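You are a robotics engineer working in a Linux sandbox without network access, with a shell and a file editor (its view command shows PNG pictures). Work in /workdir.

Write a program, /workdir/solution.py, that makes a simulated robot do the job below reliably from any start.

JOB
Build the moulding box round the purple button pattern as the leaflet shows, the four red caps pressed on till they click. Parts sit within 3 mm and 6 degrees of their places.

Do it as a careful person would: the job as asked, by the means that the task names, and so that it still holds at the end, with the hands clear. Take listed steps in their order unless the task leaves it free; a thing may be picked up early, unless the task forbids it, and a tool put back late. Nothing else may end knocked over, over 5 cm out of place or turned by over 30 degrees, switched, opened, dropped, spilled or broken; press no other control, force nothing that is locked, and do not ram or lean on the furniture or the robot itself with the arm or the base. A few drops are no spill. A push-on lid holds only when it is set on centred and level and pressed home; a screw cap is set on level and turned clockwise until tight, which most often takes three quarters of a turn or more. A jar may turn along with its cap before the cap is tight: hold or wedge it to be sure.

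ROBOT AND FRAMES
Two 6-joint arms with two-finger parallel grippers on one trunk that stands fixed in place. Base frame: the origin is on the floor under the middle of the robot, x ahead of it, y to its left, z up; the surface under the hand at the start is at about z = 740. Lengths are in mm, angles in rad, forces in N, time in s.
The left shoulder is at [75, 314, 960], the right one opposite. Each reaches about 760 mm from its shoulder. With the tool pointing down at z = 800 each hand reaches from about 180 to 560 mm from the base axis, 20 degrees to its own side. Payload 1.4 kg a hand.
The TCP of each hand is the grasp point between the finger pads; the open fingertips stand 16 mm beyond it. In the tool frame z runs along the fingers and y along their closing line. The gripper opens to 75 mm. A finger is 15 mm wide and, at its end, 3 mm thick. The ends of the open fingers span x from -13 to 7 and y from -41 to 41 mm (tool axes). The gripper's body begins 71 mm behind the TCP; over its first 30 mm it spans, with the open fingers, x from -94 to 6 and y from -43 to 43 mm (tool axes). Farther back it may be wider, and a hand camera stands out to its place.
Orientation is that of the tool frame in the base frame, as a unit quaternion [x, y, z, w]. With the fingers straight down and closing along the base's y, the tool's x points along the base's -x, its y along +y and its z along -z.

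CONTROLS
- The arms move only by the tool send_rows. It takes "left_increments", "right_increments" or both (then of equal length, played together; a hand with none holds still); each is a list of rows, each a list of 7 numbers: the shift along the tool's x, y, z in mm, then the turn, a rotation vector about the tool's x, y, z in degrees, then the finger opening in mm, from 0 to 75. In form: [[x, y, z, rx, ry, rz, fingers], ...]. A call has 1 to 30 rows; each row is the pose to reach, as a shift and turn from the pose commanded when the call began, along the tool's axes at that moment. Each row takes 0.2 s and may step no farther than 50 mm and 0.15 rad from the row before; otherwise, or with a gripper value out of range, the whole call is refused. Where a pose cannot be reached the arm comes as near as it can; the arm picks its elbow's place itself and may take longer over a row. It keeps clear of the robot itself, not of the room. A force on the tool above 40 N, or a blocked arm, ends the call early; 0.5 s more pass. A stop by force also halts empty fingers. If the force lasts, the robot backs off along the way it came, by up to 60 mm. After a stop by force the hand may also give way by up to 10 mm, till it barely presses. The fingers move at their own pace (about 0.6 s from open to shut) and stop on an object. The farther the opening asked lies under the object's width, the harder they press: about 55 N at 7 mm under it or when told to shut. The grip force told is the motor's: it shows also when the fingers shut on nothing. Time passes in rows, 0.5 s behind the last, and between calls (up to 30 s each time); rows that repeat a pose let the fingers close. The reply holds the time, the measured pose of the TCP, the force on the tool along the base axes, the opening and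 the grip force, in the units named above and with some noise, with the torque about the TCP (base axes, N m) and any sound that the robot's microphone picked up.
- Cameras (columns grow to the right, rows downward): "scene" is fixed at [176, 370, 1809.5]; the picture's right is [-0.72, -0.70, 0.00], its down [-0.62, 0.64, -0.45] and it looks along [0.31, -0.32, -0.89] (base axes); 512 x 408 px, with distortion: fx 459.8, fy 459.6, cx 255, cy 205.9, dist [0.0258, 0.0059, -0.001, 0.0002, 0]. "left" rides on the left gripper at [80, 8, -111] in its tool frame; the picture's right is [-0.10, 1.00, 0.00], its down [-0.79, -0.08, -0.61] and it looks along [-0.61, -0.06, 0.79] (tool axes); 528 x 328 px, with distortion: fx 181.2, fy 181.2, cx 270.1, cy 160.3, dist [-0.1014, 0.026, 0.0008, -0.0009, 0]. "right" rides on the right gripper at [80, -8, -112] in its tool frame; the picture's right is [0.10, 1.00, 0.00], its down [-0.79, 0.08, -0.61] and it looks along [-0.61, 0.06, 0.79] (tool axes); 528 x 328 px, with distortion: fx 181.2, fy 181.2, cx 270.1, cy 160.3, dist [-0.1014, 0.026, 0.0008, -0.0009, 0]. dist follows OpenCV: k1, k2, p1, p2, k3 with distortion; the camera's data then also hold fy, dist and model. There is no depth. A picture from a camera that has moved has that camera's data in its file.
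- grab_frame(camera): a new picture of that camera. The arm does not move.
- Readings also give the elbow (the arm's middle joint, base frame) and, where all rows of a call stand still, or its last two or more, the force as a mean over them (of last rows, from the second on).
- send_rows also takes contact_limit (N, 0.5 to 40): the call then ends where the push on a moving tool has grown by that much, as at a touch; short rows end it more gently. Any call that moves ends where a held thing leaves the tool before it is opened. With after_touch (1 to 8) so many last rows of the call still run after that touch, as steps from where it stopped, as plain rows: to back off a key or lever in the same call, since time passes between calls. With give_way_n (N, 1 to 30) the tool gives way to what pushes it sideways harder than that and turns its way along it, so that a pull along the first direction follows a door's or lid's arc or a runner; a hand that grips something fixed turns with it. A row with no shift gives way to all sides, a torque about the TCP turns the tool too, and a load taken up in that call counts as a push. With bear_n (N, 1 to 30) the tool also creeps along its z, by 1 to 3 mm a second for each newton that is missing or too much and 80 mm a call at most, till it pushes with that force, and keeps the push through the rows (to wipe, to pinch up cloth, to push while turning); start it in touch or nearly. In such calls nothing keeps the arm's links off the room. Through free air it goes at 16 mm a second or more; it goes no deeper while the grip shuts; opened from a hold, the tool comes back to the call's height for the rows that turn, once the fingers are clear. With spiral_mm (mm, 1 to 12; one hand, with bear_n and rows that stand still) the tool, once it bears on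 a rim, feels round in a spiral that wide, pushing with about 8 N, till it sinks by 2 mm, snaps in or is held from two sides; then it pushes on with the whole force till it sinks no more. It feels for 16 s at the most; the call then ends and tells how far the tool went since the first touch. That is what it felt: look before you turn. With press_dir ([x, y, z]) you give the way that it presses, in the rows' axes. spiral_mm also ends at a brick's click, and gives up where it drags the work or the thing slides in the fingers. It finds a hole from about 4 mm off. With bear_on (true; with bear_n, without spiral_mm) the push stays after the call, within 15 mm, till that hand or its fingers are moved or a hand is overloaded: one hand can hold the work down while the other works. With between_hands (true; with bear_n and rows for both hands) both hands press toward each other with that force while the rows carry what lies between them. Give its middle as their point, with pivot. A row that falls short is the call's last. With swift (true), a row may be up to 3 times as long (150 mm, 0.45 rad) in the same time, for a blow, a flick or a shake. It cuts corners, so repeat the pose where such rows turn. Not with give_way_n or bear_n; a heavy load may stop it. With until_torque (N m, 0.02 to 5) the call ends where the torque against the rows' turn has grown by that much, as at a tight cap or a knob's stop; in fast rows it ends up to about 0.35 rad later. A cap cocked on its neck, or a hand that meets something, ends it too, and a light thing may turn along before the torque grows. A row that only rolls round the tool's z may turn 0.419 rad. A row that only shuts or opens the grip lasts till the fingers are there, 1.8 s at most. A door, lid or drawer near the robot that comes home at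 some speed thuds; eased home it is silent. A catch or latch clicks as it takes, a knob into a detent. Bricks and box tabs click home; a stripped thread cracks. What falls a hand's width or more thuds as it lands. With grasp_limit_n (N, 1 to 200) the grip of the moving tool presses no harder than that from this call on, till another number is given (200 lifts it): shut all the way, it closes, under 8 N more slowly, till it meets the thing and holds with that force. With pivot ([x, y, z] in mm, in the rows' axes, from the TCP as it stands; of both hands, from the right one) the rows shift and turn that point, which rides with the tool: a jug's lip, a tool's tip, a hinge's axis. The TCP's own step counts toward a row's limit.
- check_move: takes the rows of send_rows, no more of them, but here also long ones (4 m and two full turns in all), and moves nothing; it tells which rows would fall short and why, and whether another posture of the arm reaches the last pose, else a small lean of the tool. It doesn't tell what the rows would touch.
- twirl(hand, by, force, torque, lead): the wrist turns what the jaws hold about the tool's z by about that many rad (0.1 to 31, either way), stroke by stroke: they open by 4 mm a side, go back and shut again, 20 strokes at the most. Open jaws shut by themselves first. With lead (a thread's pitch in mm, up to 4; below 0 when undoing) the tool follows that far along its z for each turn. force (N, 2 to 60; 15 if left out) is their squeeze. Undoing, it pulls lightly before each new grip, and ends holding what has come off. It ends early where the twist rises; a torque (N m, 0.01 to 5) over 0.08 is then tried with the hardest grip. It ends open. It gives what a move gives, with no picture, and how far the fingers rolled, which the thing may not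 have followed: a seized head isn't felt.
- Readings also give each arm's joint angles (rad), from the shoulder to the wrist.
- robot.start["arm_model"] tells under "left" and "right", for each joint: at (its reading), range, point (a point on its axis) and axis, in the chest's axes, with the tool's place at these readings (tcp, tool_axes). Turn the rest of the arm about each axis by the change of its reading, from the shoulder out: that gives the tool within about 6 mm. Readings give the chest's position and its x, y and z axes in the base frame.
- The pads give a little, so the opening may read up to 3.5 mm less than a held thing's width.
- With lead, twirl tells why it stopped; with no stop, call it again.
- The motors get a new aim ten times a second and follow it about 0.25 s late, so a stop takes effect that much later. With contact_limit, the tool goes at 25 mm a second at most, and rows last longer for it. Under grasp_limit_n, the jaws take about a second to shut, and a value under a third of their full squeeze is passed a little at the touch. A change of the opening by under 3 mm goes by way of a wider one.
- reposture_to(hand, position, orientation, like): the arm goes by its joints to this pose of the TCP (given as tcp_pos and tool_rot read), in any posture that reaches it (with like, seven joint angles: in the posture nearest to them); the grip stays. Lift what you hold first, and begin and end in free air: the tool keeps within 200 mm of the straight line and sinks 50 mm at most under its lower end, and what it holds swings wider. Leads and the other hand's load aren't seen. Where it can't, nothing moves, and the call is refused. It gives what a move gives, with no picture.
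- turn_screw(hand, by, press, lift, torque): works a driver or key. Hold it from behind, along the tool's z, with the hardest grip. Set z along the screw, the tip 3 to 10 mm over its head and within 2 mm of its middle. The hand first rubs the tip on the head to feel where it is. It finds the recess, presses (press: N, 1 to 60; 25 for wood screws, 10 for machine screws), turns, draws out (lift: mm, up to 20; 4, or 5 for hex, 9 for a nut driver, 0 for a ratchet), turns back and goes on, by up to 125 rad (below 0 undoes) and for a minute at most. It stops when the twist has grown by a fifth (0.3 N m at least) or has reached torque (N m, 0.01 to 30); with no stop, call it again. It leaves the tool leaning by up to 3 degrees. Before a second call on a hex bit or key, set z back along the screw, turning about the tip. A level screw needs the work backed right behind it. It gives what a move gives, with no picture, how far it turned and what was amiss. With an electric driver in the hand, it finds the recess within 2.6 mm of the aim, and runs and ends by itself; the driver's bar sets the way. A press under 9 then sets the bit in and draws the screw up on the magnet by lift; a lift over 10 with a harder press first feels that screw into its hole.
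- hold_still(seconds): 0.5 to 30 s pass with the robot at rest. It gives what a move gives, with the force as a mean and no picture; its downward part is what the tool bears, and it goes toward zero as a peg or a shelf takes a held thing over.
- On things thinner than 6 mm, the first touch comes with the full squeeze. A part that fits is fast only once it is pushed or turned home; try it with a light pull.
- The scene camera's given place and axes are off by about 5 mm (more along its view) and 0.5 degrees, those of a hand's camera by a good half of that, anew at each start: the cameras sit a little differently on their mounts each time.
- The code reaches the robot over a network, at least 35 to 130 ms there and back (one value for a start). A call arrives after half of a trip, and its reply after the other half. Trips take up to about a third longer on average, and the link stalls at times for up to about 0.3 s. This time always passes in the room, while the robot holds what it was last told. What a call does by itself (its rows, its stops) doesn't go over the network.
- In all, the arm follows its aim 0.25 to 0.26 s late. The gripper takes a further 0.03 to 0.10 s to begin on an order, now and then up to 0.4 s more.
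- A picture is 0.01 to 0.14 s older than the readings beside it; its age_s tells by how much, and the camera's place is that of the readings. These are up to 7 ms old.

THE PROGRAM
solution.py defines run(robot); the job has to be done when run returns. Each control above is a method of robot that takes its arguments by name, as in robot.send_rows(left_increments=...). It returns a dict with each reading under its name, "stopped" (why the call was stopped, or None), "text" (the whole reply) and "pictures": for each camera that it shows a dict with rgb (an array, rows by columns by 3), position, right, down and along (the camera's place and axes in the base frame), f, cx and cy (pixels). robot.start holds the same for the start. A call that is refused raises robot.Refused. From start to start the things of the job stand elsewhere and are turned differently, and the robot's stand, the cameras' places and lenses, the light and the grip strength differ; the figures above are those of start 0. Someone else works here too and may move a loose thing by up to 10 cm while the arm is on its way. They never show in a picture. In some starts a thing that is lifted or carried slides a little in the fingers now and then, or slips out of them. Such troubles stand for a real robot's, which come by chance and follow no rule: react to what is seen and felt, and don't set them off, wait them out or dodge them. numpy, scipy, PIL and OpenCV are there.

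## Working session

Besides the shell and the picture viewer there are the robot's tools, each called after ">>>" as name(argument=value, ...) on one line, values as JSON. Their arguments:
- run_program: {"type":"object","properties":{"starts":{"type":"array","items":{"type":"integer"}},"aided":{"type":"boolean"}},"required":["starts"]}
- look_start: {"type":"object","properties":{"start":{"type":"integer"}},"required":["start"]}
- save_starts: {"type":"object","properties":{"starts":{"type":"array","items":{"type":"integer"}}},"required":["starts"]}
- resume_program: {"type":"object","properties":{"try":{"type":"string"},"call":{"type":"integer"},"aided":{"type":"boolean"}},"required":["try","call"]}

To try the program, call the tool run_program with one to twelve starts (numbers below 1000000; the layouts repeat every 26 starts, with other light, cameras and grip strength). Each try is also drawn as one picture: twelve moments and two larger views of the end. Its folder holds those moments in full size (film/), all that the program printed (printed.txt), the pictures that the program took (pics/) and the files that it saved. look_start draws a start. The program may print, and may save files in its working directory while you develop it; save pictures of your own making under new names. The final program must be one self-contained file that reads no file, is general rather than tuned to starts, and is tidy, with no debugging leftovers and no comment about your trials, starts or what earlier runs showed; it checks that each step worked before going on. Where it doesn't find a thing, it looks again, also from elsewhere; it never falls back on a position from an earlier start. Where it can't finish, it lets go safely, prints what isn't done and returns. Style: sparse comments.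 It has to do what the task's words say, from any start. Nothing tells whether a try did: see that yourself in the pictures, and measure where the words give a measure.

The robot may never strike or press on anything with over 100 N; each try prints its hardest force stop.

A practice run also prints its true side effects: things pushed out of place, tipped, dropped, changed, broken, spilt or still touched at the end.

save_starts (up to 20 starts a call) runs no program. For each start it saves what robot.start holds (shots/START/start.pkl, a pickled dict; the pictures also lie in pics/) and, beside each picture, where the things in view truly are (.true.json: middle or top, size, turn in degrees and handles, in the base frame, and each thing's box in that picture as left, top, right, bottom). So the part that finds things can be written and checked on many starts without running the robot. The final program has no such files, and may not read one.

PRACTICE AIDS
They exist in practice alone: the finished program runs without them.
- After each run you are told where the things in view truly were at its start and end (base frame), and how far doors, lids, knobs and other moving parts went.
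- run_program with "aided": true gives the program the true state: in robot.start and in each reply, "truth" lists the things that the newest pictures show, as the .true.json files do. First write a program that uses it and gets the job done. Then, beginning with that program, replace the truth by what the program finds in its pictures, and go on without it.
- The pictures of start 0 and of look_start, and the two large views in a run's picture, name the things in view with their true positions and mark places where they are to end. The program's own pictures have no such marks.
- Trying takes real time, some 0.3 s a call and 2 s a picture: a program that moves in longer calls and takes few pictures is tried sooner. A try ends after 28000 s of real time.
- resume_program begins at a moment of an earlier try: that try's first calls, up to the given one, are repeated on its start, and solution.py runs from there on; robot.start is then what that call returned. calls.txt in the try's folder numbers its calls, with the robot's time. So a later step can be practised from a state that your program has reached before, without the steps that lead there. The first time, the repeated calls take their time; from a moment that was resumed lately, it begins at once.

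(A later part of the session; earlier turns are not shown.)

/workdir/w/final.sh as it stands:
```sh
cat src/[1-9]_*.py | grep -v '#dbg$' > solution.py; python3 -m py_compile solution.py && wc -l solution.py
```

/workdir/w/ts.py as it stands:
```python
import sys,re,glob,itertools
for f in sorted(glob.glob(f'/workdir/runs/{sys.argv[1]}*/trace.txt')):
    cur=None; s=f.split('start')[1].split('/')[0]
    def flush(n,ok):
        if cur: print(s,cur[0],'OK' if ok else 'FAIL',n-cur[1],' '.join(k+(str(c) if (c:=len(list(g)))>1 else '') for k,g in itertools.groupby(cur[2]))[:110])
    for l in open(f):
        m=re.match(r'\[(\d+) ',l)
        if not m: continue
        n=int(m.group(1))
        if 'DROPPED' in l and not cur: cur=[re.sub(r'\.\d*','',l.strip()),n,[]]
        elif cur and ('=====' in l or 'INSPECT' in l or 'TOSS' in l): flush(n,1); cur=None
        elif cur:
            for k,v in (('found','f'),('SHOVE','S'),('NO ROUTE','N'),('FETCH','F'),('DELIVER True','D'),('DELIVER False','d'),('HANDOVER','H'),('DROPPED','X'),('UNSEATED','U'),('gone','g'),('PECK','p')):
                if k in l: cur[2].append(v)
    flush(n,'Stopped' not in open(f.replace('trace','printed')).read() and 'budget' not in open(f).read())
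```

>>> run_program(starts=[184,185,186,190,192,197,198,202], aided=true)

```text
start 184: the program ran to its end; ended at 844 s after 592 calls; force stops 0; side effects: none; picture: runs/040_start184/film.png
truly, at the start (base frame, mm): purple button pattern middle [334.0, -63.0, 758.0], turned 109.0 degrees; green locating cone middle [338.0, 158.0, 759.0], turned -72.0 degrees; notched mould wall middle [545.0, 275.0, 773.0], turned -90.0 degrees; short mould wall middle [425.0, 275.0, 773.0], turned -90.0 degrees; green locating cone middle [355.0, -166.0, 759.0], turned -38.0 degrees; notched mould wall middle [605.0, 275.0, 773.0], turned -90.0 degrees; short mould wall middle [485.0, 275.0, 773.0], turned -90.0 degrees; grey sprue bridge middle [574.0, -288.0, 757.0], turned 178.0 degrees; yellow sprue pin middle [392.0, -320.0, 784.0], turned 158.0 degrees; red post cap middle [486.0, -216.0, 756.0], turned -106.0 degrees; red post cap middle [330.0, -331.0, 756.0], turned 177.0 degrees; red post cap middle [380.0, -243.0, 756.0], turned -60.0 degrees; red post cap middle [465.0, -395.0, 747.0], turned 9.0 degrees; slotted mould base middle [515.0, 30.0, 786.0], turned -90.0 degrees; mould work board middle [580.0, 30.0, 757.0], turned -90.0 degrees; mould leaflet middle [744.0, 30.0, 882.0], turned -90.0 degrees
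truly, at the end (base frame, mm): purple button pattern middle [334.0, -63.0, 758.0], turned 109.0 degrees; green locating cone middle [515.0, 84.0, 779.0], turned 107.0 degrees; notched mould wall middle [545.0, 275.0, 773.0], turned -90.0 degrees; short mould wall middle [515.0, 98.0, 793.0], turned 0.0 degrees; green locating cone middle [515.0, -24.0, 779.0], turned -122.0 degrees; notched mould wall middle [605.0, 275.0, 773.0], turned -90.0 degrees; short mould wall middle [515.0, -38.0, 793.0], turned -180.0 degrees; grey sprue bridge middle [574.0, -288.0, 757.0], turned 178.0 degrees; yellow sprue pin middle [392.0, -320.0, 784.0], turned 158.0 degrees; red post cap middle [486.0, -216.0, 756.0], turned -106.0 degrees; red post cap middle [330.0, -331.0, 756.0], turned 177.0 degrees; red post cap middle [380.0, -243.0, 756.0], turned -60.0 degrees; red post cap middle [465.0, -395.0, 747.0], turned 9.0 degrees
Not done: pattern, notched wall, notched wall, cap, cap, cap, cap, bridge, pin
cpu 77 calls 592

start 185: the program ran to its end; ended at 1049 s after 753 calls; force stops 0; side effects: none; picture: runs/040_start185/film.png
truly, at the start (base frame, mm): purple button pattern middle [328.0, -49.0, 758.0], turned -3.0 degrees; green locating cone middle [381.0, 55.0, 759.0], turned 152.0 degrees; notched mould wall middle [545.0, 175.0, 773.0], turned -90.0 degrees; short mould wall middle [425.0, 175.0, 773.0], turned -90.0 degrees; notched mould wall middle [605.0, 175.0, 773.0], turned -90.0 degrees; short mould wall middle [485.0, 175.0, 773.0], turned -90.0 degrees; grey sprue bridge middle [383.0, -427.0, 759.0], turned -114.0 degrees; yellow sprue pin middle [556.0, -327.0, 784.0], turned 97.0 degrees; red post cap middle [472.0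, -216.0, 756.0], turned 95.0 degrees; red post cap middle [387.0, -206.0, 756.0], turned -86.0 degrees; red post cap middle [486.0, -285.0, 756.0], turned 104.0 degrees; red post cap middle [621.0, -320.0, 756.0], turned 98.0 degrees
truly, at the end (base frame, mm): purple button pattern middle [328.0, -49.0, 758.0], turned -3.0 degrees; green locating cone middle [515.0, -16.0, 779.0], turned -24.0 degrees; notched mould wall middle [545.0, 175.0, 773.0], turned -90.0 degrees; short mould wall middle [516.0, -2.0, 793.0], turned 0.0 degrees; green locating cone middle [515.0, -123.0, 779.0], turned 166.0 degrees; notched mould wall middle [605.0, 175.0, 773.0], turned -90.0 degrees; short mould wall middle [516.0, -138.0, 793.0], turned 0.0 degrees; grey sprue bridge middle [383.0, -427.0, 759.0], turned -114.0 degrees; yellow sprue pin middle [556.0, -327.0, 784.0], turned 97.0 degrees; red post cap middle [472.0, -216.0, 756.0], turned 95.0 degrees; red post cap middle [387.0, -206.0, 756.0], turned -86.0 degrees; red post cap middle [486.0, -285.0, 756.0], turned 104.0 degrees; red post cap middle [621.0, -320.0, 756.0], turned 98.0 degrees
Not done: pattern, notched wall, notched wall, cap, cap, cap, cap, bridge, pin
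cpu 80 calls 753

start 186: the program ran to its end; ended at 1648 s after 1291 calls; force stops 0; side effects: none; picture: runs/040_start186/film.png
truly, at the start (base frame, mm): purple button pattern middle [415.0, -20.0, 758.0], turned -90.0 degrees; green locating cone middle [691.0, 267.0, 759.0], turned -113.0 degrees; notched mould wall middle [595.0, 225.0, 773.0], turned -90.0 degrees; short mould wall middle [475.0, 225.0, 773.0], turned -90.0 degrees; green locating cone middle [423.0, -285.0, 759.0], turned -65.0 degrees; notched mould wall middle [655.0, 225.0, 773.0], turned -90.0 degrees; short mould wall middle [535.0, 225.0, 773.0], turned -90.0 degrees; grey sprue bridge middle [570.0, -308.0, 759.0], turned 111.0 degrees; yellow sprue pin middle [349.0, -53.0, 775.0], turned 153.0 degrees; red post cap middle [706.0, -289.0, 756.0], turned 170.0 degrees; red post cap middle [677.0, -369.0, 756.0], turned -56.0 degrees; red post cap middle [404.0, -198.0, 756.0], turned 138.0 degrees; red post cap middle [427.0, -143.0, 756.0], turned 140.0 degrees; slotted mould base middle [565.0, -20.0, 786.0], turned -90.0 degrees; mould work board middle [630.0, -20.0, 757.0], turned -90.0 degrees
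truly, at the end (base frame, mm): purple button pattern middle [415.0, -20.0, 758.0], turned -90.0 degrees; notched mould wall middle [597.0, 223.0, 773.0], turned -90.0 degrees; short mould wall middle [565.0, -88.0, 793.0], turned -180.0 degrees; green locating cone middle [565.0, 34.0, 779.0], turned 82.0 degrees; notched mould wall middle [505.0, -222.0, 773.0], turned -150.0 degrees; short mould wall middle [565.0, 48.0, 793.0], turned -180.0 degrees; grey sprue bridge middle [570.0, -308.0, 759.0], turned 111.0 degrees; yellow sprue pin middle [349.0, -53.0, 775.0], turned 153.0 degrees; red post cap middle [706.0, -289.0, 756.0], turned 170.0 degrees; red post cap middle [677.0, -369.0, 756.0], turned -56.0 degrees; red post cap middle [404.0, -198.0, 756.0], turned 138.0 degrees; red post cap middle [427.0, -143.0, 756.0], turned 140.0 degrees
Not done: pattern, notched wall, notched wall, cap, cap, cap, cap, bridge, pin
cpu 104 calls 1291

start 190: the program ran to its end; ended at 612 s after 399 calls; force stops 0; side effects: none; picture: runs/040_start190/film.png
truly, at the start (base frame, mm): purple button pattern middle [413.0, 187.0, 758.0], turned -105.0 degrees; green locating cone middle [406.0, 280.0, 759.0], turned -119.0 degrees; notched mould wall middle [595.0, 375.0, 773.0], turned -90.0 degrees; short mould wall middle [475.0, 375.0, 773.0], turned -90.0 degrees; green locating cone middle [520.0, -231.0, 759.0], turned -63.0 degrees; notched mould wall middle [655.0, 375.0, 773.0], turned -90.0 degrees; short mould wall middle [535.0, 375.0, 773.0], turned -90.0 degrees; grey sprue bridge middle [611.0, -205.0, 756.0], turned 165.0 degrees; yellow sprue pin middle [483.0, -153.0, 784.0], turned 63.0 degrees; red post cap middle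 [440.0, -34.0, 756.0], turned -153.0 degrees; red post cap middle [452.0, -100.0, 756.0], turned 94.0 degrees; red post cap middle [526.0, -102.0, 756.0], turned 149.0 degrees; red post cap middle [649.0, -16.0, 756.0], turned -99.0 degrees; slotted mould base middle [565.0, 130.0, 786.0], turned -90.0 degrees; mould work board middle [630.0, 130.0, 757.0], turned -90.0 degrees
truly, at the end (base frame, mm): purple button pattern middle [413.0, 187.0, 758.0], turned -105.0 degrees; green locating cone middle [565.0, 184.0, 779.0], turned 156.0 degrees; notched mould wall middle [595.0, 375.0, 773.0], turned -90.0 degrees; short mould wall middle [565.0, 62.0, 793.0], turned -180.0 degrees; green locating cone middle [565.0, 77.0, 779.0], turned -19.0 degrees; notched mould wall middle [655.0, 375.0, 773.0], turned -90.0 degrees; short mould wall middle [565.0, 199.0, 793.0], turned -180.0 degrees; grey sprue bridge middle [611.0, -205.0, 756.0], turned 165.0 degrees; yellow sprue pin middle [483.0, -153.0, 784.0], turned 63.0 degrees; red post cap middle [440.0, -34.0, 756.0], turned -153.0 degrees; red post cap middle [452.0, -100.0, 756.0], turned 94.0 degrees; red post cap middle [526.0, -102.0, 756.0], turned 149.0 degrees; red post cap middle [649.0, -16.0, 756.0], turned -99.0 degrees
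Not done: pattern, notched wall, notched wall, cap, cap, cap, cap, bridge, pin
cpu 53 calls 399

start 192: the program ran to its end; ended at 646 s after 423 calls; force stops 0; side effects: none; picture: runs/040_start192/film.png
truly, at the start (base frame, mm): purple button pattern middle [336.0, 285.0, 758.0], turned -177.0 degrees; green locating cone middle [399.0, 84.0, 759.0], turned -99.0 degrees; notched mould wall middle [545.0, 375.0, 773.0], turned -90.0 degrees; short mould wall middle [425.0, 375.0, 773.0], turned -90.0 degrees; green locating cone middle [324.0, 207.0, 759.0], turned -88.0 degrees; notched mould wall middle [605.0, 375.0, 773.0], turned -90.0 degrees; short mould wall middle [485.0, 375.0, 773.0], turned -90.0 degrees; grey sprue bridge middle [629.0, -212.0, 759.0], turned 106.0 degrees; yellow sprue pin middle [362.0, -45.0, 784.0], turned -145.0 degrees; red post cap middle [306.0, 162.0, 752.0], turned -151.0 degrees; red post cap middle [308.0, 69.0, 753.0], turned -85.0 degrees; red post cap middle [498.0, -6.0, 756.0], turned -13.0 degrees; red post cap middle [466.0, -104.0, 756.0], turned -156.0 degrees; slotted mould base middle [515.0, 130.0, 786.0], turned -90.0 degrees; mould work board middle [580.0, 130.0, 757.0], turned -90.0 degrees
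truly, at the end (base frame, mm): green locating cone middle [515.0, 76.0, 779.0], turned 133.0 degrees; notched mould wall middle [545.0, 375.0, 773.0], turned -90.0 degrees; short mould wall middle [515.0, 198.0, 793.0], turned -180.0 degrees; green locating cone middle [515.0, 184.0, 779.0], turned 98.0 degrees; notched mould wall middle [605.0, 375.0, 773.0], turned -90.0 degrees; short mould wall middle [515.0, 62.0, 793.0], turned -180.0 degrees; grey sprue bridge middle [629.0, -212.0, 759.0], turned 106.0 degrees; red post cap middle [498.0, -6.0, 756.0], turned -13.0 degrees; red post cap middle [466.0, -104.0, 756.0], turned -156.0 degrees
Not done: pattern, notched wall, notched wall, cap, cap, cap, cap, bridge, pin
cpu 75 calls 423

start 197: the program ran to its end; ended at 1757 s after 1096 calls; force stops 0; side effects: none; picture: runs/040_start197/film.png
truly, at the start (base frame, mm): purple button pattern middle [286.0, 188.0, 758.0], turned -63.0 degrees; green locating cone middle [313.0, 39.0, 759.0], turned 147.0 degrees; notched mould wall middle [495.0, 275.0, 773.0], turned -90.0 degrees; short mould wall middle [375.0, 275.0, 773.0], turned -90.0 degrees; green locating cone middle [407.0, 165.0, 759.0], turned -157.0 degrees; notched mould wall middle [555.0, 275.0, 773.0], turned -90.0 degrees; short mould wall middle [435.0, 275.0, 773.0], turned -90.0 degrees; grey sprue bridge middle [295.0, -83.0, 759.0], turned 155.0 degrees; yellow sprue pin middle [520.0, -291.0, 784.0], turned -97.0 degrees; red post cap middle [413.0, -116.0, 756.0], turned -172.0 degrees; red post cap middle [468.0, -286.0, 756.0], turned 177.0 degrees; red post cap middle [441.0, -234.0, 756.0], turned 18.0 degrees; red post cap middle [481.0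, -346.0, 753.0], turned -22.0 degrees; slotted mould base middle [465.0, 30.0, 786.0], turned -90.0 degrees; mould work board middle [530.0, 30.0, 757.0], turned -90.0 degrees; mould leaflet middle [694.0, 30.0, 882.0], turned -90.0 degrees
truly, at the end (base frame, mm): purple button pattern middle [286.0, 188.0, 758.0], turned -63.0 degrees; green locating cone middle [466.0, 83.0, 779.0], turned -167.0 degrees; notched mould wall middle [495.0, 275.0, 773.0], turned -90.0 degrees; short mould wall middle [466.0, -39.0, 793.0], turned -180.0 degrees; green locating cone middle [466.0, -24.0, 779.0], turned 77.0 degrees; notched mould wall middle [555.0, 275.0, 773.0], turned -90.0 degrees; short mould wall middle [466.0, 98.0, 793.0], turned 0.0 degrees; grey sprue bridge middle [295.0, -83.0, 759.0], turned 155.0 degrees; yellow sprue pin middle [520.0, -291.0, 784.0], turned -97.0 degrees; red post cap middle [413.0, -116.0, 756.0], turned -172.0 degrees; red post cap middle [468.0, -286.0, 756.0], turned 177.0 degrees; red post cap middle [441.0, -234.0, 756.0], turned 18.0 degrees; red post cap middle [481.0, -347.0, 753.0], turned -19.0 degrees
Not done: pattern, notched wall, notched wall, cap, cap, cap, cap, bridge, pin
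cpu 205 calls 1096

start 198: the program ran to its end; ended at 718 s after 473 calls; force stops 0; side effects: none; picture: runs/040_start198/film.png
truly, at the start (base frame, mm): purple button pattern middle [385.0, 44.0, 758.0], turned -80.0 degrees; green locating cone middle [402.0, 338.0, 759.0], turned -7.0 degrees; notched mould wall middle [595.0, 325.0, 773.0], turned -90.0 degrees; short mould wall middle [475.0, 325.0, 773.0], turned -90.0 degrees; green locating cone middle [368.0, 285.0, 759.0], turned -82.0 degrees; notched mould wall middle [655.0, 325.0, 773.0], turned -90.0 degrees; short mould wall middle [535.0, 325.0, 773.0], turned -90.0 degrees; grey sprue bridge middle [647.0, -180.0, 759.0], turned 75.0 degrees; yellow sprue pin middle [436.0, -279.0, 784.0], turned -159.0 degrees; red post cap middle [439.0, -211.0, 756.0], turned 9.0 degrees; red post cap middle [609.0, -324.0, 747.0], turned 107.0 degrees; red post cap middle [545.0, -131.0, 756.0], turned -11.0 degrees; red post cap middle [444.0, 134.0, 756.0], turned 22.0 degrees; slotted mould base middle [565.0, 80.0, 786.0], turned -90.0 degrees; mould work board middle [630.0, 80.0, 757.0], turned -90.0 degrees
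truly, at the end (base frame, mm): purple button pattern middle [451.0, -140.0, 758.0], turned 165.0 degrees; green locating cone middle [565.0, 134.0, 779.0], turned 40.0 degrees; notched mould wall middle [595.0, 325.0, 773.0], turned -90.0 degrees; short mould wall middle [565.0, 148.0, 793.0], turned 0.0 degrees; green locating cone middle [565.0, 27.0, 779.0], turned -41.0 degrees; notched mould wall middle [655.0, 325.0, 773.0], turned -90.0 degrees; short mould wall middle [565.0, 12.0, 793.0], turned -180.0 degrees; grey sprue bridge middle [647.0, -180.0, 759.0], turned 75.0 degrees; yellow sprue pin middle [436.0, -279.0, 784.0], turned -159.0 degrees; red post cap middle [439.0, -211.0, 756.0], turned 9.0 degrees; red post cap middle [609.0, -324.0, 747.0], turned 107.0 degrees; red post cap middle [545.0, -131.0, 756.0], turned -11.0 degrees; red post cap middle [444.0, 134.0, 756.0], turned 22.0 degrees
Not done: pattern, notched wall, notched wall, cap, cap, cap, cap, bridge, pin
cpu 84 calls 473

start 202: the program ran to its end; ended at 850 s after 579 calls; force stops 0; side effects: none; picture: runs/040_start202/film.png
truly, at the start (base frame, mm): purple button pattern middle [346.0, 66.0, 758.0], turned -63.0 degrees; green locating cone middle [361.0, 295.0, 759.0], turned 103.0 degrees; notched mould wall middle [545.0, 225.0, 773.0], turned -90.0 degrees; short mould wall middle [425.0, 225.0, 773.0], turned -90.0 degrees; green locating cone middle [618.0, -252.0, 759.0], turned 124.0 degrees; notched mould wall middle [605.0, 225.0, 773.0], turned -90.0 degrees; short mould wall middle [485.0, 225.0, 773.0], turned -90.0 degrees; grey sprue bridge middle [633.0, -331.0, 759.0], turned 117.0 degrees; yellow sprue pin middle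 [466.0, -387.0, 784.0], turned 1.0 degrees; red post cap middle [591.0, -184.0, 756.0], turned 129.0 degrees; red post cap middle [305.0, -158.0, 752.0], turned -56.0 degrees; red post cap middle [306.0, -240.0, 752.0], turned 59.0 degrees; red post cap middle [434.0, -153.0, 756.0], turned 10.0 degrees
truly, at the end (base frame, mm): purple button pattern middle [346.0, 66.0, 758.0], turned -63.0 degrees; green locating cone middle [515.0, 33.0, 779.0], turned 8.0 degrees; notched mould wall middle [545.0, 225.0, 773.0], turned -90.0 degrees; short mould wall middle [514.0, -88.0, 793.0], turned -180.0 degrees; green locating cone middle [515.0, -74.0, 779.0], turned 144.0 degrees; notched mould wall middle [605.0, 225.0, 773.0], turned -90.0 degrees; short mould wall middle [515.0, 48.0, 793.0], turned 180.0 degrees; grey sprue bridge middle [633.0, -331.0, 759.0], turned 117.0 degrees; yellow sprue pin middle [466.0, -387.0, 784.0], turned 1.0 degrees; red post cap middle [591.0, -184.0, 756.0], turned 129.0 degrees; red post cap middle [305.0, -158.0, 752.0], turned -56.0 degrees; red post cap middle [305.0, -240.0, 752.0], turned 59.0 degrees; red post cap middle [434.0, -153.0, 756.0], turned 10.0 degrees
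Not done: pattern, notched wall, notched wall, cap, cap, cap, cap, bridge, pin
cpu 65 calls 579
```

```bash
cd /workdir && python3 w/ts.py 040; sh w/final.sh
```

```text
184 [56 95s] DROPPED cone [-24  59 147] OK 101 f F2 d F D p
184 [178 285s] DROPPED cone [-156 -194  130] OK 38 f F D p
184 [235 373s] DROPPED short wall [-81 227 168] OK 45 f F D p
184 [321 506s] DROPPED short wall [  0  65 167] OK 269 f F H D p7 d p3 F D p
185 [52 88s] DROPPED cone [-72  93 121] OK 71 f F d F D p
185 [140 238s] DROPPED cone [  90 -123   89] OK 49 f F D p
185 [206 336s] DROPPED short wall [-45 179 159] OK 112 f F D p5
185 [360 584s] DROPPED short wall [-44  63 158] OK 390 f F H D p7 d p7 d p F D p5
186 [53 94s] DROPPED cone [ -1  58 155] OK 180 f F d F D p6 d F D p
186 [312 444s] DROPPED cone [119 241 125] OK 72 f F d F D p
186 [399 570s] DROPPED short wall [-91 265 150] OK 773 f F D d2 p7 d2 p7 d p7 d p6 d F D p3
186 [1197 1507s] DROPPED short wall [  5 310 167] OK 91 f F2 H D p
190 [53 90s] DROPPED cone [-160  150  128] OK 43 f F D p
190 [118 195s] DROPPED cone [ -0 -55   95] OK 88 f F d F D p
190 [224 370s] DROPPED short wall [-92  256 161] OK 48 f F D p
190 [287 465s] DROPPED short wall [ -2  70 148] OK 110 f F d p F D p2
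192 [52 88s] DROPPED cone [-12  46 130] OK 75 f F d F D p
192 [145 223s] DROPPED cone [-112  -47  147] OK 46 f F D p
192 [208 317s] DROPPED short wall [ 16  58 155] OK 83 f F H D p
192 [311 467s] DROPPED short wall [-84 237 151] OK 110 f F H d F D p
197 [57 110s] DROPPED cone [ 21  39 150] OK 76 f F d F D p
197 [209 345s] DROPPED cone [ -4 107 161] OK 272 f N2 S f N S f F d F D p6 d F D p
197 [500 808s] DROPPED short wall [-28 244   154] OK 43 f F D p
197 [743 1273s] DROPPED short wall [-76 -40 234 ] OK 351 f F N F H d p F D p7 d p F D p
198 [53 85s] DROPPED cone [-146  259  118 ] OK 46 f F D p
198 [115 168s] DROPPED cone [-191  208  129] OK 44 f F D p
198 [175 251s] DROPPED short wall [-87 234 159] OK 43 f F D p
198 [262 395s] DROPPED short wall [-108  -49  228] OK 209 f F2 d F2 H D p6
202 [54 94s] DROPPED cone [ -2  60 117] OK 65 f F d F D p
202 [139 225s] DROPPED cone [ 101 -221  152] OK 43 f F D p
202 [204 325s] DROPPED short wall [  4 -55 181] OK 241 f F H d p7 d p F D p
202 [464 678s] DROPPED short wall [ -0   69 140 ] OK 113 f F H d p F D p
2498 solution.py
```

```bash
cd /workdir && cat w/r.sh w/s.sh; sh w/r.sh 040_start184 321 470 "look|gauge" 170 | head -120
```

```text
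awk -F'[][ ]' -v a=${2:-0} -v b=${3:-99999} '$2>=a && $2<=b' runs/$1/trace.txt | grep -vE "${4:-xxxx}" | cut -c1-${5:-130}
awk -F'[][ ]' -v a=${2:-0} -v b=${3:-99999} '$2>=a && $2<=b' runs/$1/trace.txt | grep -E "=====|FETCH|DELIVER|PECK|FEEL|CHECK|TEXT|DROPPED|gone|found|shut|Error|Trouble|SLID|unfitted|UNSEATED|NO ROUTE|INSPECT|STUDY|HANDOVER|offered|TOSS" | cut -c1-170
[321 506s] DROPPED short wall [  0.51  65.32 167.38]
[330 527s] found short wall [ -1.94 120.67  12.58] 64.30
[330 527s]   identify short wall 3 0.77 [0.98] [ -1.75 120.6   12.21] 63.28
[330 527s]   identify short wall 3 -0.04 [0.48] [ -3.18 112.32  23.71] 0.00
[330 527s] STUDY short wall [ -1.75 120.6   12.21]
[336 542s]   identify short wall 3 0.58 [0.96 0.66] [ -1.1  121.13  13.01] 63.76
[336 542s]   identify short wall 3 -0.04 [0.18 0.55] [ -1.94 126.58  23.71] 0.00
[336 542s]   identify short wall 3 0.56 [0.98 0.66] [ -1.07 121.16  13.08] 63.58
[336 542s]   identify short wall 6 0.54 [0.97 0.66] [ -1.05 121.15  13.11] 63.62
[336 542s]   identify short wall 6 0.36 [0.16 0.83] [  0.5  132.67  25.33] 15.90
[336 542s]   identify short wall 6 0.52 [0.97 0.66] [ -1.06 121.16  13.09] 63.59
[336 542s]   identify short wall 3 0.48 [0.97 0.72] [ -1.09 121.17  13.27] 63.37
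[336 542s]   identify short wall 3 0.45 [0.98 0.69] [ -1.12 121.17  13.73] 63.04
[336 542s]   identify short wall 3 0.47 [1.  0.7] [ -1.1  121.18  13.19] 63.35
[336 542s]   identify short wall 9 0.52 [0.98 0.66] [ -1.07 121.15  13.06] 63.64
[336 542s]   identify short wall 9 0.38 [0.35 0.77] [  0.63 133.62  26.56] 15.82
[336 542s]   identify short wall 9 0.49 [0.97 0.66] [ -1.05 121.15  13.12] 63.63
[336 542s]   identify short wall 8 0.44 [1.   0.72] [ -1.1  121.18  13.22] 63.34
[336 542s]   identify short wall 8 0.40 [0.98 0.75] [ -1.09 121.22  13.63] 62.68
[336 542s]   identify short wall 8 0.41 [0.99 0.68] [ -1.05 121.2   13.25] 63.33
[336 542s] FETCH short wall left 11.44 [ -1.1  121.13  13.01] lean 27.87 opening 54.50 rise 39.15
[340 555s] locate short wall 2 0.98 [ 0.06 -0.09 -0.08 -0.49  0.21  0.06] [ -0.99 121.14  13.11] 63.27
[340 555s] settle [ 0.53  0.71  0.42 -0.67  0.17  0.18]
[341 557s] settle [ 0.92 -0.6  -0.96 -0.11 -0.1   0.02]
[342 557s] locate short wall 2 0.97 [ 0.05 -0.32 -0.11  1.   -0.72  0.34] [ -0.94 120.63  12.64] 64.27
[342 557s] settle [ 0.59 -1.33 -1.57  0.91 -0.76  0.32]
[343 559s] settle [-1.44 -1.4  -1.16  0.24 -0.2   0.17]
[344 560s] kick [ 0.    0.    8.51 -9.23 -8.14  3.5 ] [-1.64 -0.15  3.8  -5.11 -6.91 -0.68]
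[344 560s] settle [-1.05 -0.89 -0.77  0.5  -0.15  0.27]
[345 560s] locate short wall 2 0.99 [ 0.97 -0.4  -0.82 -0.43 -0.34  0.23] [  0.05 120.3   11.98] 63.84
[345 560s] settle [-0.23 -1.48 -1.26  0.05 -0.49  0.41]
[346 562s] kick [  0.     0.     9.8  -16.22  -6.72   6.8 ] [ -1.09   0.49   2.13 -11.45  -7.19   3.69]
[346 562s] settle [-1.7  -0.07 -1.64  0.56 -0.12  0.37]
[347 563s] kick [ 0.    0.    7.78 -5.38 -0.36  3.54] [ 1.62 -0.52  3.76 -2.38  0.19  1.01]
[347 563s] settle [-0.86 -0.02 -0.91  0.56 -0.2   0.33]
[348 563s] locate short wall 2 0.98 [-0.1   0.01  0.18  0.47 -0.15  0.1 ] [ -0.04 120.23  11.98] 64.31
[351 566s] shut 1.32 46.20 47.50
[354 568s] HANDOVER left 6.00
[364 588s] settle [ 1.8   0.59  4.17  0.25 -0.72 -0.1 ]
[365 589s] kick [  0.     0.     0.   -17.3    2.48  -1.7 ] [ -2.44  -0.79   0.21 -22.86   5.49  -2.03]
[365 589s] settle [-1.58  0.01 -0.73 -0.27  0.53  0.16]
[366 590s] kick [ 0.    0.    0.    5.3  -5.14 -0.23] [-0.29  0.21 -0.66  5.32 -7.21  0.13]
[366 590s] settle [-0.75 -0.34 -0.07 -0.27  0.26 -0.03]
[368 592s] settle [ 1.14  1.66  4.87  0.24 -0.51 -0.03]
[369 593s] kick [  0.     0.     0.   -19.69  -3.99  -1.19] [ -2.6   -0.88   0.21 -25.93  -6.02  -2.29]
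[369 593s] settle [-1.53 -0.39 -0.88 -0.65  0.72 -0.18]
[370 594s] kick [ 0.    0.    0.    6.01 -3.25  0.66] [-1.02  0.7   0.09  6.73 -2.18 -0.14]
[370 594s] settle [-0.73 -0.1   0.6  -0.5   0.37 -0.26]
[371 594s] settle [ 0.06 -0.59  0.03 -0.57 -0.2  -0.5 ]
[374 596s] shut 0.49 5.20 6.00
[380 608s] DELIVER True [ 0. 68. 36.] tilt 0.00 lean 42.47 depth 32.00
[385 618s]   wide 0.88 0.80 59 [-2.37  0.16  0.98  1.22 -2.09  0.86]
[387 620s] ALIGN [ 1.67  2.75  6.01  0.81 -0.69 -0.64]
[387 620s] settle [ 1.67  2.75  6.01  0.81 -0.69 -0.63]
[388 621s] kick [  0.     0.   -15.97   2.91  -0.07  14.93] [ -2.36  -2.32 -15.56   6.04  -1.02  13.78]
[388 621s] settle [ 0.04  0.9   0.2   0.18 -0.63 -0.01]
[389 622s] kick [ 0.    0.    0.   -2.07 -2.32  1.87] [-0.84 -0.98  0.52 -2.92 -1.86  0.38]
[389 622s] settle [-0.29  0.45 -0.14  0.04 -0.6  -0.01]
[390 623s] kick [ 0.    0.    0.    0.17 -2.16  1.66] [-0.74  0.16  0.    0.16 -4.17  0.14]
[390 623s] settle [-0.03  0.07  0.17 -0.07 -0.7  -0.07]
[391 623s] ALIGN [ 0.82 -1.54  1.02 -0.56 -0.81  0.17]
[391 623s] settle [ 0.82 -1.54  1.02 -0.56 -0.81  0.17]
[392 624s] kick [ 0.    0.    0.   -0.42  6.41 -8.33] [ 0.57 -0.42  0.93  0.75  4.01 -6.55]
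[392 624s] settle [ 0.61 -0.43  0.99 -0.22 -0.71  0.1 ]
[393 625s] kick [ 0.    0.    0.   -1.81  2.88 -4.33] [ 0.1   0.07 -0.1  -0.11 -0.02  0.02]
[393 625s] settle [ 0.6  -0.47  0.97 -0.22 -0.71  0.1 ]
[394 626s] kick [ 0.    0.    0.   -1.65  2.95 -4.35] [ 0.22 -0.11 -0.17 -0.12  1.37 -2.2 ]
[394 626s] settle [ 0.42 -0.18  0.77 -0.1  -0.66  0.04]
[395 627s] kick [ 0.    0.    0.   -1.43  1.76 -2.2 ] [ 0.87 -0.11  0.29 -3.5   1.72 -0.19]
[395 627s] settle [-0.1  -0.39  0.41 -0.12 -0.53  0.07]
[396 628s] kick [ 0.    0.    0.    0.97  0.55 -2.09] [-0.21 -0.08  0.06  0.24 -0.45 -0.66]
[396 628s] settle [-0.02 -0.37  0.46 -0.1  -0.55  0.04]
[397 629s] kick [ 0.    0.    0.    0.76  0.86 -1.42] [ 0.    0.59 -0.07 -0.37  2.17 -0.19]
[397 629s] settle [-0.34 -0.03  0.41 -0.02 -0.47  0.09]
[398 629s]   wide 0.84 0.75 55 [-4.19  0.28  2.43  1.19  0.77  0.79]
[398 629s] ALIGN [-0.76 -0.27 -0.08 -0.07 -0.37  0.23]
[398 629s] settle [-0.76 -0.27 -0.08 -0.07 -0.37  0.23]
[399 630s] kick [ 0.    0.    0.    2.86 -2.47 -3.77] [-0.56 -0.34  0.74  2.78 -3.14 -3.57]
[399 630s] settle [ 0.01 -0.05  0.55  0.05 -0.55  0.01]
[400 630s]   wide 0.87 0.71 55 [-4.    0.29  2.13  1.1  -0.12  0.82]
[400 630s] ALIGN [-0.06 -0.21  0.24  0.06 -0.59 -0.01]
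[401 632s] PECK 0 0 0 read [-0.29 -0.36 -0.9 ]
[404 635s] FEEL [ 2.69  1.11 -0.51 -0.36  0.    0.51] read [ 2.99  0.82 -0.25]
[407 638s] ALIGN [ 1.48  2.88 -1.46  0.88 -0.7  -0.15]
[407 638s] settle [ 1.48  2.88 -1.46  0.88 -0.7  -0.15]
[408 639s] kick [  0.     0.     0.   -11.37  -2.71   5.64] [  1.08   1.01   1.68 -17.63  -1.13   8.34]
[408 639s] settle [-0.87 -0.8  -2.42 -0.08 -0.22  0.15]
[409 640s] kick [ 0.    0.    0.    3.03 -1.09 -2.75] [ 0.05  0.19 -0.54  0.35 -2.66 -3.05]
[409 640s] settle [-0.58 -1.19 -2.34 -0.09 -0.3  -0.01]
[410 641s] kick [ 0.    0.    0.    3.13  1.45 -0.68] [-0.25  0.19 -0.02 11.86  0.62  0.19]
[410 641s] settle [ 1.06  0.95 -1.13  0.32 -0.61  0.02]
[411 642s] kick [ 0.    0.    0.   -3.98  0.76 -0.75] [ 1.18 -0.46  0.34 -3.79  0.15  0.03]
[411 642s] settle [ 0.67  0.33 -1.49  0.21 -0.52  0.01]
[412 643s] kick [ 0.    0.    0.   -2.14  1.25 -0.88] [-0.86  0.02 -0.26 -0.23  0.05 -0.3 ]
[412 643s] settle [ 0.53  0.34 -1.61  0.21 -0.51  0.01]
[413 644s] kick [ 0.    0.    0.   -1.82  0.74 -0.6 ] [-0.5  -0.17  0.71 -6.79 -0.46 -0.03]
[413 644s] settle [-0.37 -0.76 -2.08 -0.02 -0.34  0.  ]
[414 645s] kick [ 0.    0.    0.    2.01  0.9  -0.57] [ 0.07  0.06 -0.17  3.81  0.54  0.21]
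[414 645s] settle [ 0.06 -0.11 -1.8   0.1  -0.42  0.02]
[415 645s]   wide 0.83 0.80 54 [-0.51  0.25  0.08  1.3   1.35  0.71]
[415 645s] ALIGN [ 0.02 -0.74 -2.62 -0.39 -0.51  0.57]
[415 645s] settle [ 0.02 -0.74 -2.62 -0.39 -0.51  0.57]
[416 646s] kick [  0.     0.     0.    -0.12   0.28 -13.49] [  0.02  -0.7    1.27   0.54   0.03 -12.81]
[416 646s] settle [ 0.28  0.16 -2.28  0.1  -0.55  0.07]
[417 646s]   wide 0.93 0.82 56 [-0.46  0.3   0.24  0.8  -1.66  1.02]
[417 646s] ALIGN [-0.01  0.07 -2.78  0.41 -0.49 -0.26]
[418 648s] PECK 0 0.80 0 read [ 0.02 -1.37 -0.29]
[421 651s] FEEL [ 2.8  -0.61  0.61 -0.63  0.04  0.53] read [ 3.28 -1.05  1.31]
[424 654s] ALIGN [ 0.46  4.28  0.92  0.78 -0.27  0.12]
[424 654s] settle [ 0.46  4.28  0.92  0.78 -0.27  0.12]
[425 656s] kick [  0.     0.     0.   -11.24 -10.77   4.33] [ -0.84  -0.29   3.76 -16.34 -11.48   6.49]
[425 656s] settle [-0.33 -0.37  1.17 -0.39 -0.18  0.09]
[426 656s] kick [ 0.    0.    0.    1.77 -0.32 -2.13] [-0.94  0.24 -0.09 -0.   -0.02 -1.68]
[426 656s] settle [-0.38 -0.28  1.19 -0.35 -0.19  0.05]
[427 657s] kick [ 0.    0.    0.    1.9  -0.62 -0.98] [-0.57  0.17  0.02  0.36  0.25 -3.08]
[427 657s] settle [-0.39 -0.05  1.26 -0.25 -0.19 -0.02]
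[428 658s] kick [ 0.    0.    0.    1.66 -1.03  1.06] [-0.86 -0.1   0.15  1.92 -2.06 -0.32]
[428 658s] settle [ 0.05 -0.09  1.59 -0.27 -0.3  -0.08]
[429 658s] ALIGN [-0.08 -0.8   0.46 -0.7  -0.35  0.38]
[429 658s] settle [-0.08 -0.8   0.46 -0.69 -0.35  0.38]
```

```bash
cd /workdir && sh w/s.sh 040_start186 399 1180 | cut -c1-130 | head -150
```

```text
[399 570s] DROPPED short wall [-91.17 265.18 150.45]
[403 579s] found short wall [-93.98 242.07  23.52] 15.00
[403 579s] STUDY short wall [-91.25 244.54  23.41]
[409 588s] FETCH short wall left 0.85 [-29.86 245.03  23.62] lean 48.03 opening 24.00 rise 27.02
[420 608s] shut 0.39 4.80 6.00
[423 610s] DELIVER True [  0.  -68.   36.1] tilt 2.00 lean 47.23 depth 32.01
[429 624s] SLID [-4.26 -0.41  1.59 -0.28 -9.19 -1.21]
[464 667s] DELIVER False [-30. 245.   0.] tilt 0.00 lean 38.03 depth 11.80
[473 684s] DELIVER False [-30. 200.   0.] tilt 0.00 lean 38.01 depth 11.80
[491 700s] PECK 0 0 0 read [ 1.75 -0.53  3.76]
[494 704s] FEEL [ 2.42 -4.9   3.78 -0.75 -0.45 -0.13] read [ 2.72 -4.33  4.35]
[503 713s] PECK 0 0.80 0 read [ 0.73 -0.5   3.34]
[506 716s] FEEL [ 4.03 -4.1   3.91 -0.63 -1.07 -0.23] read [ 3.79 -4.03  3.74]
[526 735s] PECK 0 -0.80 0 read [-1.65 -0.97  0.42]
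[529 739s] FEEL [-0.76 -4.63 -0.84 -0.81  0.78 -0.08] read [-0.7  -4.53  0.23]
[547 756s] PECK 0 0 0.90 read [ 2.17 -1.53  3.45]
[550 760s] FEEL [ 2.45 -6.1   3.57 -1.06  0.2   0.67] read [ 2.35 -5.83  3.69]
[572 781s] PECK 0 0 -0.90 read [ 2.04 -1.41  3.41]
[575 784s] FEEL [ 7.83 -6.33  3.59 -1.09 -1.01 -1.09] read [ 7.94 -6.44  4.33]
[593 802s] PECK 1.70 0 0 read [ 2.35 -0.43  3.79]
[596 805s] FEEL [ 2.23 -4.83  3.69 -1.03  0.11 -0.2 ] read [ 2.63 -4.71  4.43]
[623 832s] PECK -1.70 0 0 read [ 1.73 -3.29  3.27]
[626 835s] FEEL [ 2.14 -7.52  3.78 -1.99  0.21 -0.05] read [ 2.19 -7.18  3.75]
[627 837s] DELIVER False [-30. 290.   0.] tilt 0.00 lean 38.04 depth 11.80
[635 850s] DELIVER False [-30. 290.   0.] tilt 0.00 lean 37.99 depth 11.80
[654 878s] PECK 0 0 0 read [0.32 0.14 0.18]
[657 882s] FEEL [ 0.63  4.91 -1.03  1.21  0.12 -0.18] read [ 0.89  4.87 -0.69]
[674 898s] PECK 0 0.80 0 read [0.92 0.39 0.11]
[677 902s] FEEL [ 0.71  5.71 -1.4   1.52  0.6  -0.42] read [ 1.13  5.66 -0.68]
[706 931s] PECK 0 -0.80 0 read [ 0.47 -0.02  0.32]
[709 934s] FEEL [ 0.61  4.79 -1.08  1.12  0.35 -0.14] read [ 0.93  4.52 -0.48]
[724 949s] PECK 0 0 0.90 read [-0.11  0.28 -0.3 ]
[727 952s] FEEL [ 0.34  3.49 -0.95  0.89  0.34  0.72] read [ 0.61  3.79 -0.68]
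[736 960s] PECK 0 0 -0.90 read [0.46 0.08 0.15]
[739 963s] FEEL [ 0.71  4.38 -1.06  0.95  0.21 -0.95] read [ 1.34  4.36 -0.48]
[752 976s] PECK 1.70 0 0 read [ 0.35 -1.58 -0.04]
[755 980s] FEEL [ 0.72  2.55 -0.72  0.63  0.48 -0.14] read [1.09 2.36 0.2 ]
[776 1000s] PECK -1.70 0 0 read [ 0.02  1.62 -0.29]
[779 1003s] FEEL [ 0.52  5.53 -1.54  1.33  0.11 -0.12] read [ 0.91  5.4  -0.74]
[780 1005s] DELIVER False [-30. 200.   0.] tilt 0.00 lean 38.02 depth 11.80
[796 1031s] PECK 0 0 0 read [ 1.29 -0.66  2.83]
[799 1034s] FEEL [ 4.23 -5.28  3.64 -0.99 -0.62 -0.11] read [ 4.33 -5.08  3.84]
[812 1047s] PECK 0 0.80 0 read [-1.64 -0.49 -1.34]
[815 1051s] FEEL [-0.54 -4.94 -1.4  -1.26  0.3  -0.03] read [-0.74 -4.98 -1.46]
[824 1060s] PECK 0 -0.80 0 read [ 2.7  -0.74  3.21]
[827 1063s] FEEL [ 3.9  -5.15  3.63 -1.06 -0.3  -0.03] read [ 4.1  -4.89  3.88]
[865 1101s] PECK 0 0 0.90 read [ 2.38 -0.81  3.84]
[868 1104s] FEEL [ 4.19 -4.9   3.86 -1.02 -0.74  0.62] read [ 4.45 -4.3   4.69]
[883 1119s] PECK 0 0 -0.90 read [ 1.82 -1.16  3.23]
[886 1122s] FEEL [ 1.9  -5.57  3.66 -1.02 -0.14 -0.93] read [ 1.58 -5.76  3.87]
[901 1137s] PECK 1.70 0 0 read [1.66 0.53 3.4 ]
[904 1141s] FEEL [ 2.13 -3.73  3.86 -1.03 -0.19 -0.05] read [ 2.24 -3.49  4.36]
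[915 1152s] PECK -1.70 0 0 read [ 1.03 -2.76  2.6 ]
[918 1155s] FEEL [ 5.19 -7.54  3.86 -2.23 -0.79 -0.24] read [ 5.06 -7.12  4.07]
[919 1157s] DELIVER False [-30. 290.   0.] tilt 0.00 lean 37.99 depth 11.80
[935 1184s] PECK 0 0 0 read [-0.07 -0.28 -0.4 ]
[938 1187s] FEEL [ 0.63  4.15 -1.36  1.24  0.09 -0.22] read [ 0.86  4.4  -0.47]
[962 1210s] PECK 0 0.80 0 read [ 0.22  0.02 -0.8 ]
[965 1214s] FEEL [ 0.58  4.73 -1.66  1.57  0.62 -0.19] read [ 1.11  4.5  -1.24]
[986 1234s] PECK 0 -0.80 0 read [-0.24  0.09 -0.42]
[989 1238s] FEEL [ 0.67  4.31 -1.46  1.39  0.13 -0.17] read [ 0.99  4.43 -0.54]
[1013 1261s] PECK 0 0 0.90 read [ 0.14  0.12 -0.86]
[1016 1264s] FEEL [ 0.37  0.8  -0.95  0.65  0.04  0.76] read [ 1.33  0.56 -0.35]
[1026 1274s] PECK 0 0 -0.90 read [ 0.09 -0.11 -0.74]
[1029 1277s] FEEL [ 0.69  3.69 -1.77  1.34  0.   -0.91] read [ 0.94  3.24 -1.53]
[1046 1294s] PECK 1.70 0 0 read [-0.27 -1.64 -1.01]
[1049 1297s] FEEL [ 0.61  2.28 -1.35  1.04 -0.   -0.14] read [ 0.79  2.39 -1.26]
[1060 1309s] DELIVER False [-30. 305.   0.] tilt 0.00 lean 37.99 depth 11.80
[1087 1355s] FETCH short wall right 0.60 [-91.7  244.74  23.57] lean 48.75 opening 24.00 rise 29.50
[1102 1386s] shut 0.53 5.00 6.00
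[1105 1389s] DELIVER True [  0. -68.  36.] tilt 0.00 lean 48.70 depth 32.00
[1114 1403s] PECK 0 0 0 read [ 0.39 -0.25 -1.53]
[1117 1406s] FEEL [ 2.66 -0.72 -0.63 -0.46  0.12  0.11] read [ 2.93 -0.93 -1.01]
[1136 1425s] PECK 0 0.80 0 read [ 0.48 -0.78 -1.3 ]
[1139 1428s] FEEL [ 2.69 -0.76 -0.91 -0.42 -0.22  0.26] read [ 2.84 -0.85 -0.61]
[1163 1452s] PECK 0 -0.80 0 read [-0.73  0.16 -7.27]
[1165 1453s] FEEL [-0.27  0.41 -6.4  -0.21  1.46  0.16] read [-0.31  0.6  -6.48]
[1168 1456s] FEEL [ 0.01  0.01 -3.22  0.26  0.13 -0.16] read [ 0.5   0.18 -3.13]
[1172 1460s] CHECK short wall 1.00 0.95 39 [ 0.12 -0.62  0.75] [ 0.01  0.12 -0.62  0.32  0.63  0.23] [2.07 1.95 1.79]
[1172 1460s] ===== short wall
[1172 1460s] STUDY short wall [-23.03 302.71  14.94]
```

```bash
cd /workdir && sh w/r.sh 040_start186 420 475 "look|kick|settle" 150 | head -60; grep -n "look" runs/040_start186/trace.txt | awk -F'[][ ]' '$2>=420 && $2<=495 {printf "%s ", $2}'
```

```text
[420 608s] shut 0.39 4.80 6.00
[421 608s] gauge 0.91 0.90 70 [-0.03 -0.16  0.11  0.05 -0.08  0.1 ]
[423 610s] gauge 0.97 0.96 70 [-0.32 -0.07  0.15  0.1   0.39 -1.2 ]
[423 610s] DELIVER True [  0.  -68.   36.1] tilt 2.00 lean 47.23 depth 32.01
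[427 622s] gauge 0.83 0.96 75 [-0.16 -0.42  0.04 -0.24 -0.07 -1.53]
[429 624s] gauge 0.77 0.71 70 [-0.16 -0.12 -0.08  0.42 -0.15 -0.1 ]
[429 624s]   wide 0.96 0.98 77 [-4.26 -0.41  1.59 -0.28 -9.19 -1.21]
[429 624s]   refutes 25 0.92 11 0.18
[429 624s] SLID [-4.26 -0.41  1.59 -0.28 -9.19 -1.21]
[429 624s] ALIGN [-0.72 -3.28 -2.59 -0.43  8.23 -0.56]
[438 636s] gauge 0.90 0.84 69 [ 0.14 -0.05  0.26 -0.03  0.01  0.01]
[438 636s]   wide 0.86 0.86 72 [-0.09  0.02  0.6  -0.13  2.76 -0.36]
[438 636s] ALIGN [ 0.65  0.01 -1.75  1.28  1.46  0.18]
[447 647s] gauge 0.93 0.92 61 [-0.06 -0.09  0.02  0.02  0.05  0.06]
[447 647s] ALIGN [-0.32  1.84  7.65  1.16  1.34  0.14]
[456 657s] gauge 0.89 0.90 61 [-0.08 -0.08  0.01  0.01  0.05  0.04]
[456 657s] ALIGN [-0.19  1.66  6.91  1.1   1.25  0.18]
[464 667s] DELIVER False [-30. 245.   0.] tilt 0.00 lean 38.03 depth 11.80
[468 678s] gauge 0.97 0.91 80 [-0.05 -0.27  0.41  0.04 -0.11  0.04]
[470 680s] gauge 0.95 0.86 82 [-0.05 -0.07  0.2   0.04 -0.24  0.01]
[470 680s] ALIGN [ 3.5   1.28  2.1   0.02 -0.78  0.32]
[473 684s] DELIVER False [-30. 200.   0.] tilt 0.00 lean 38.01 depth 11.80
421 423 427 429 438 447 456 468 470 476 478 487 490 494 
```

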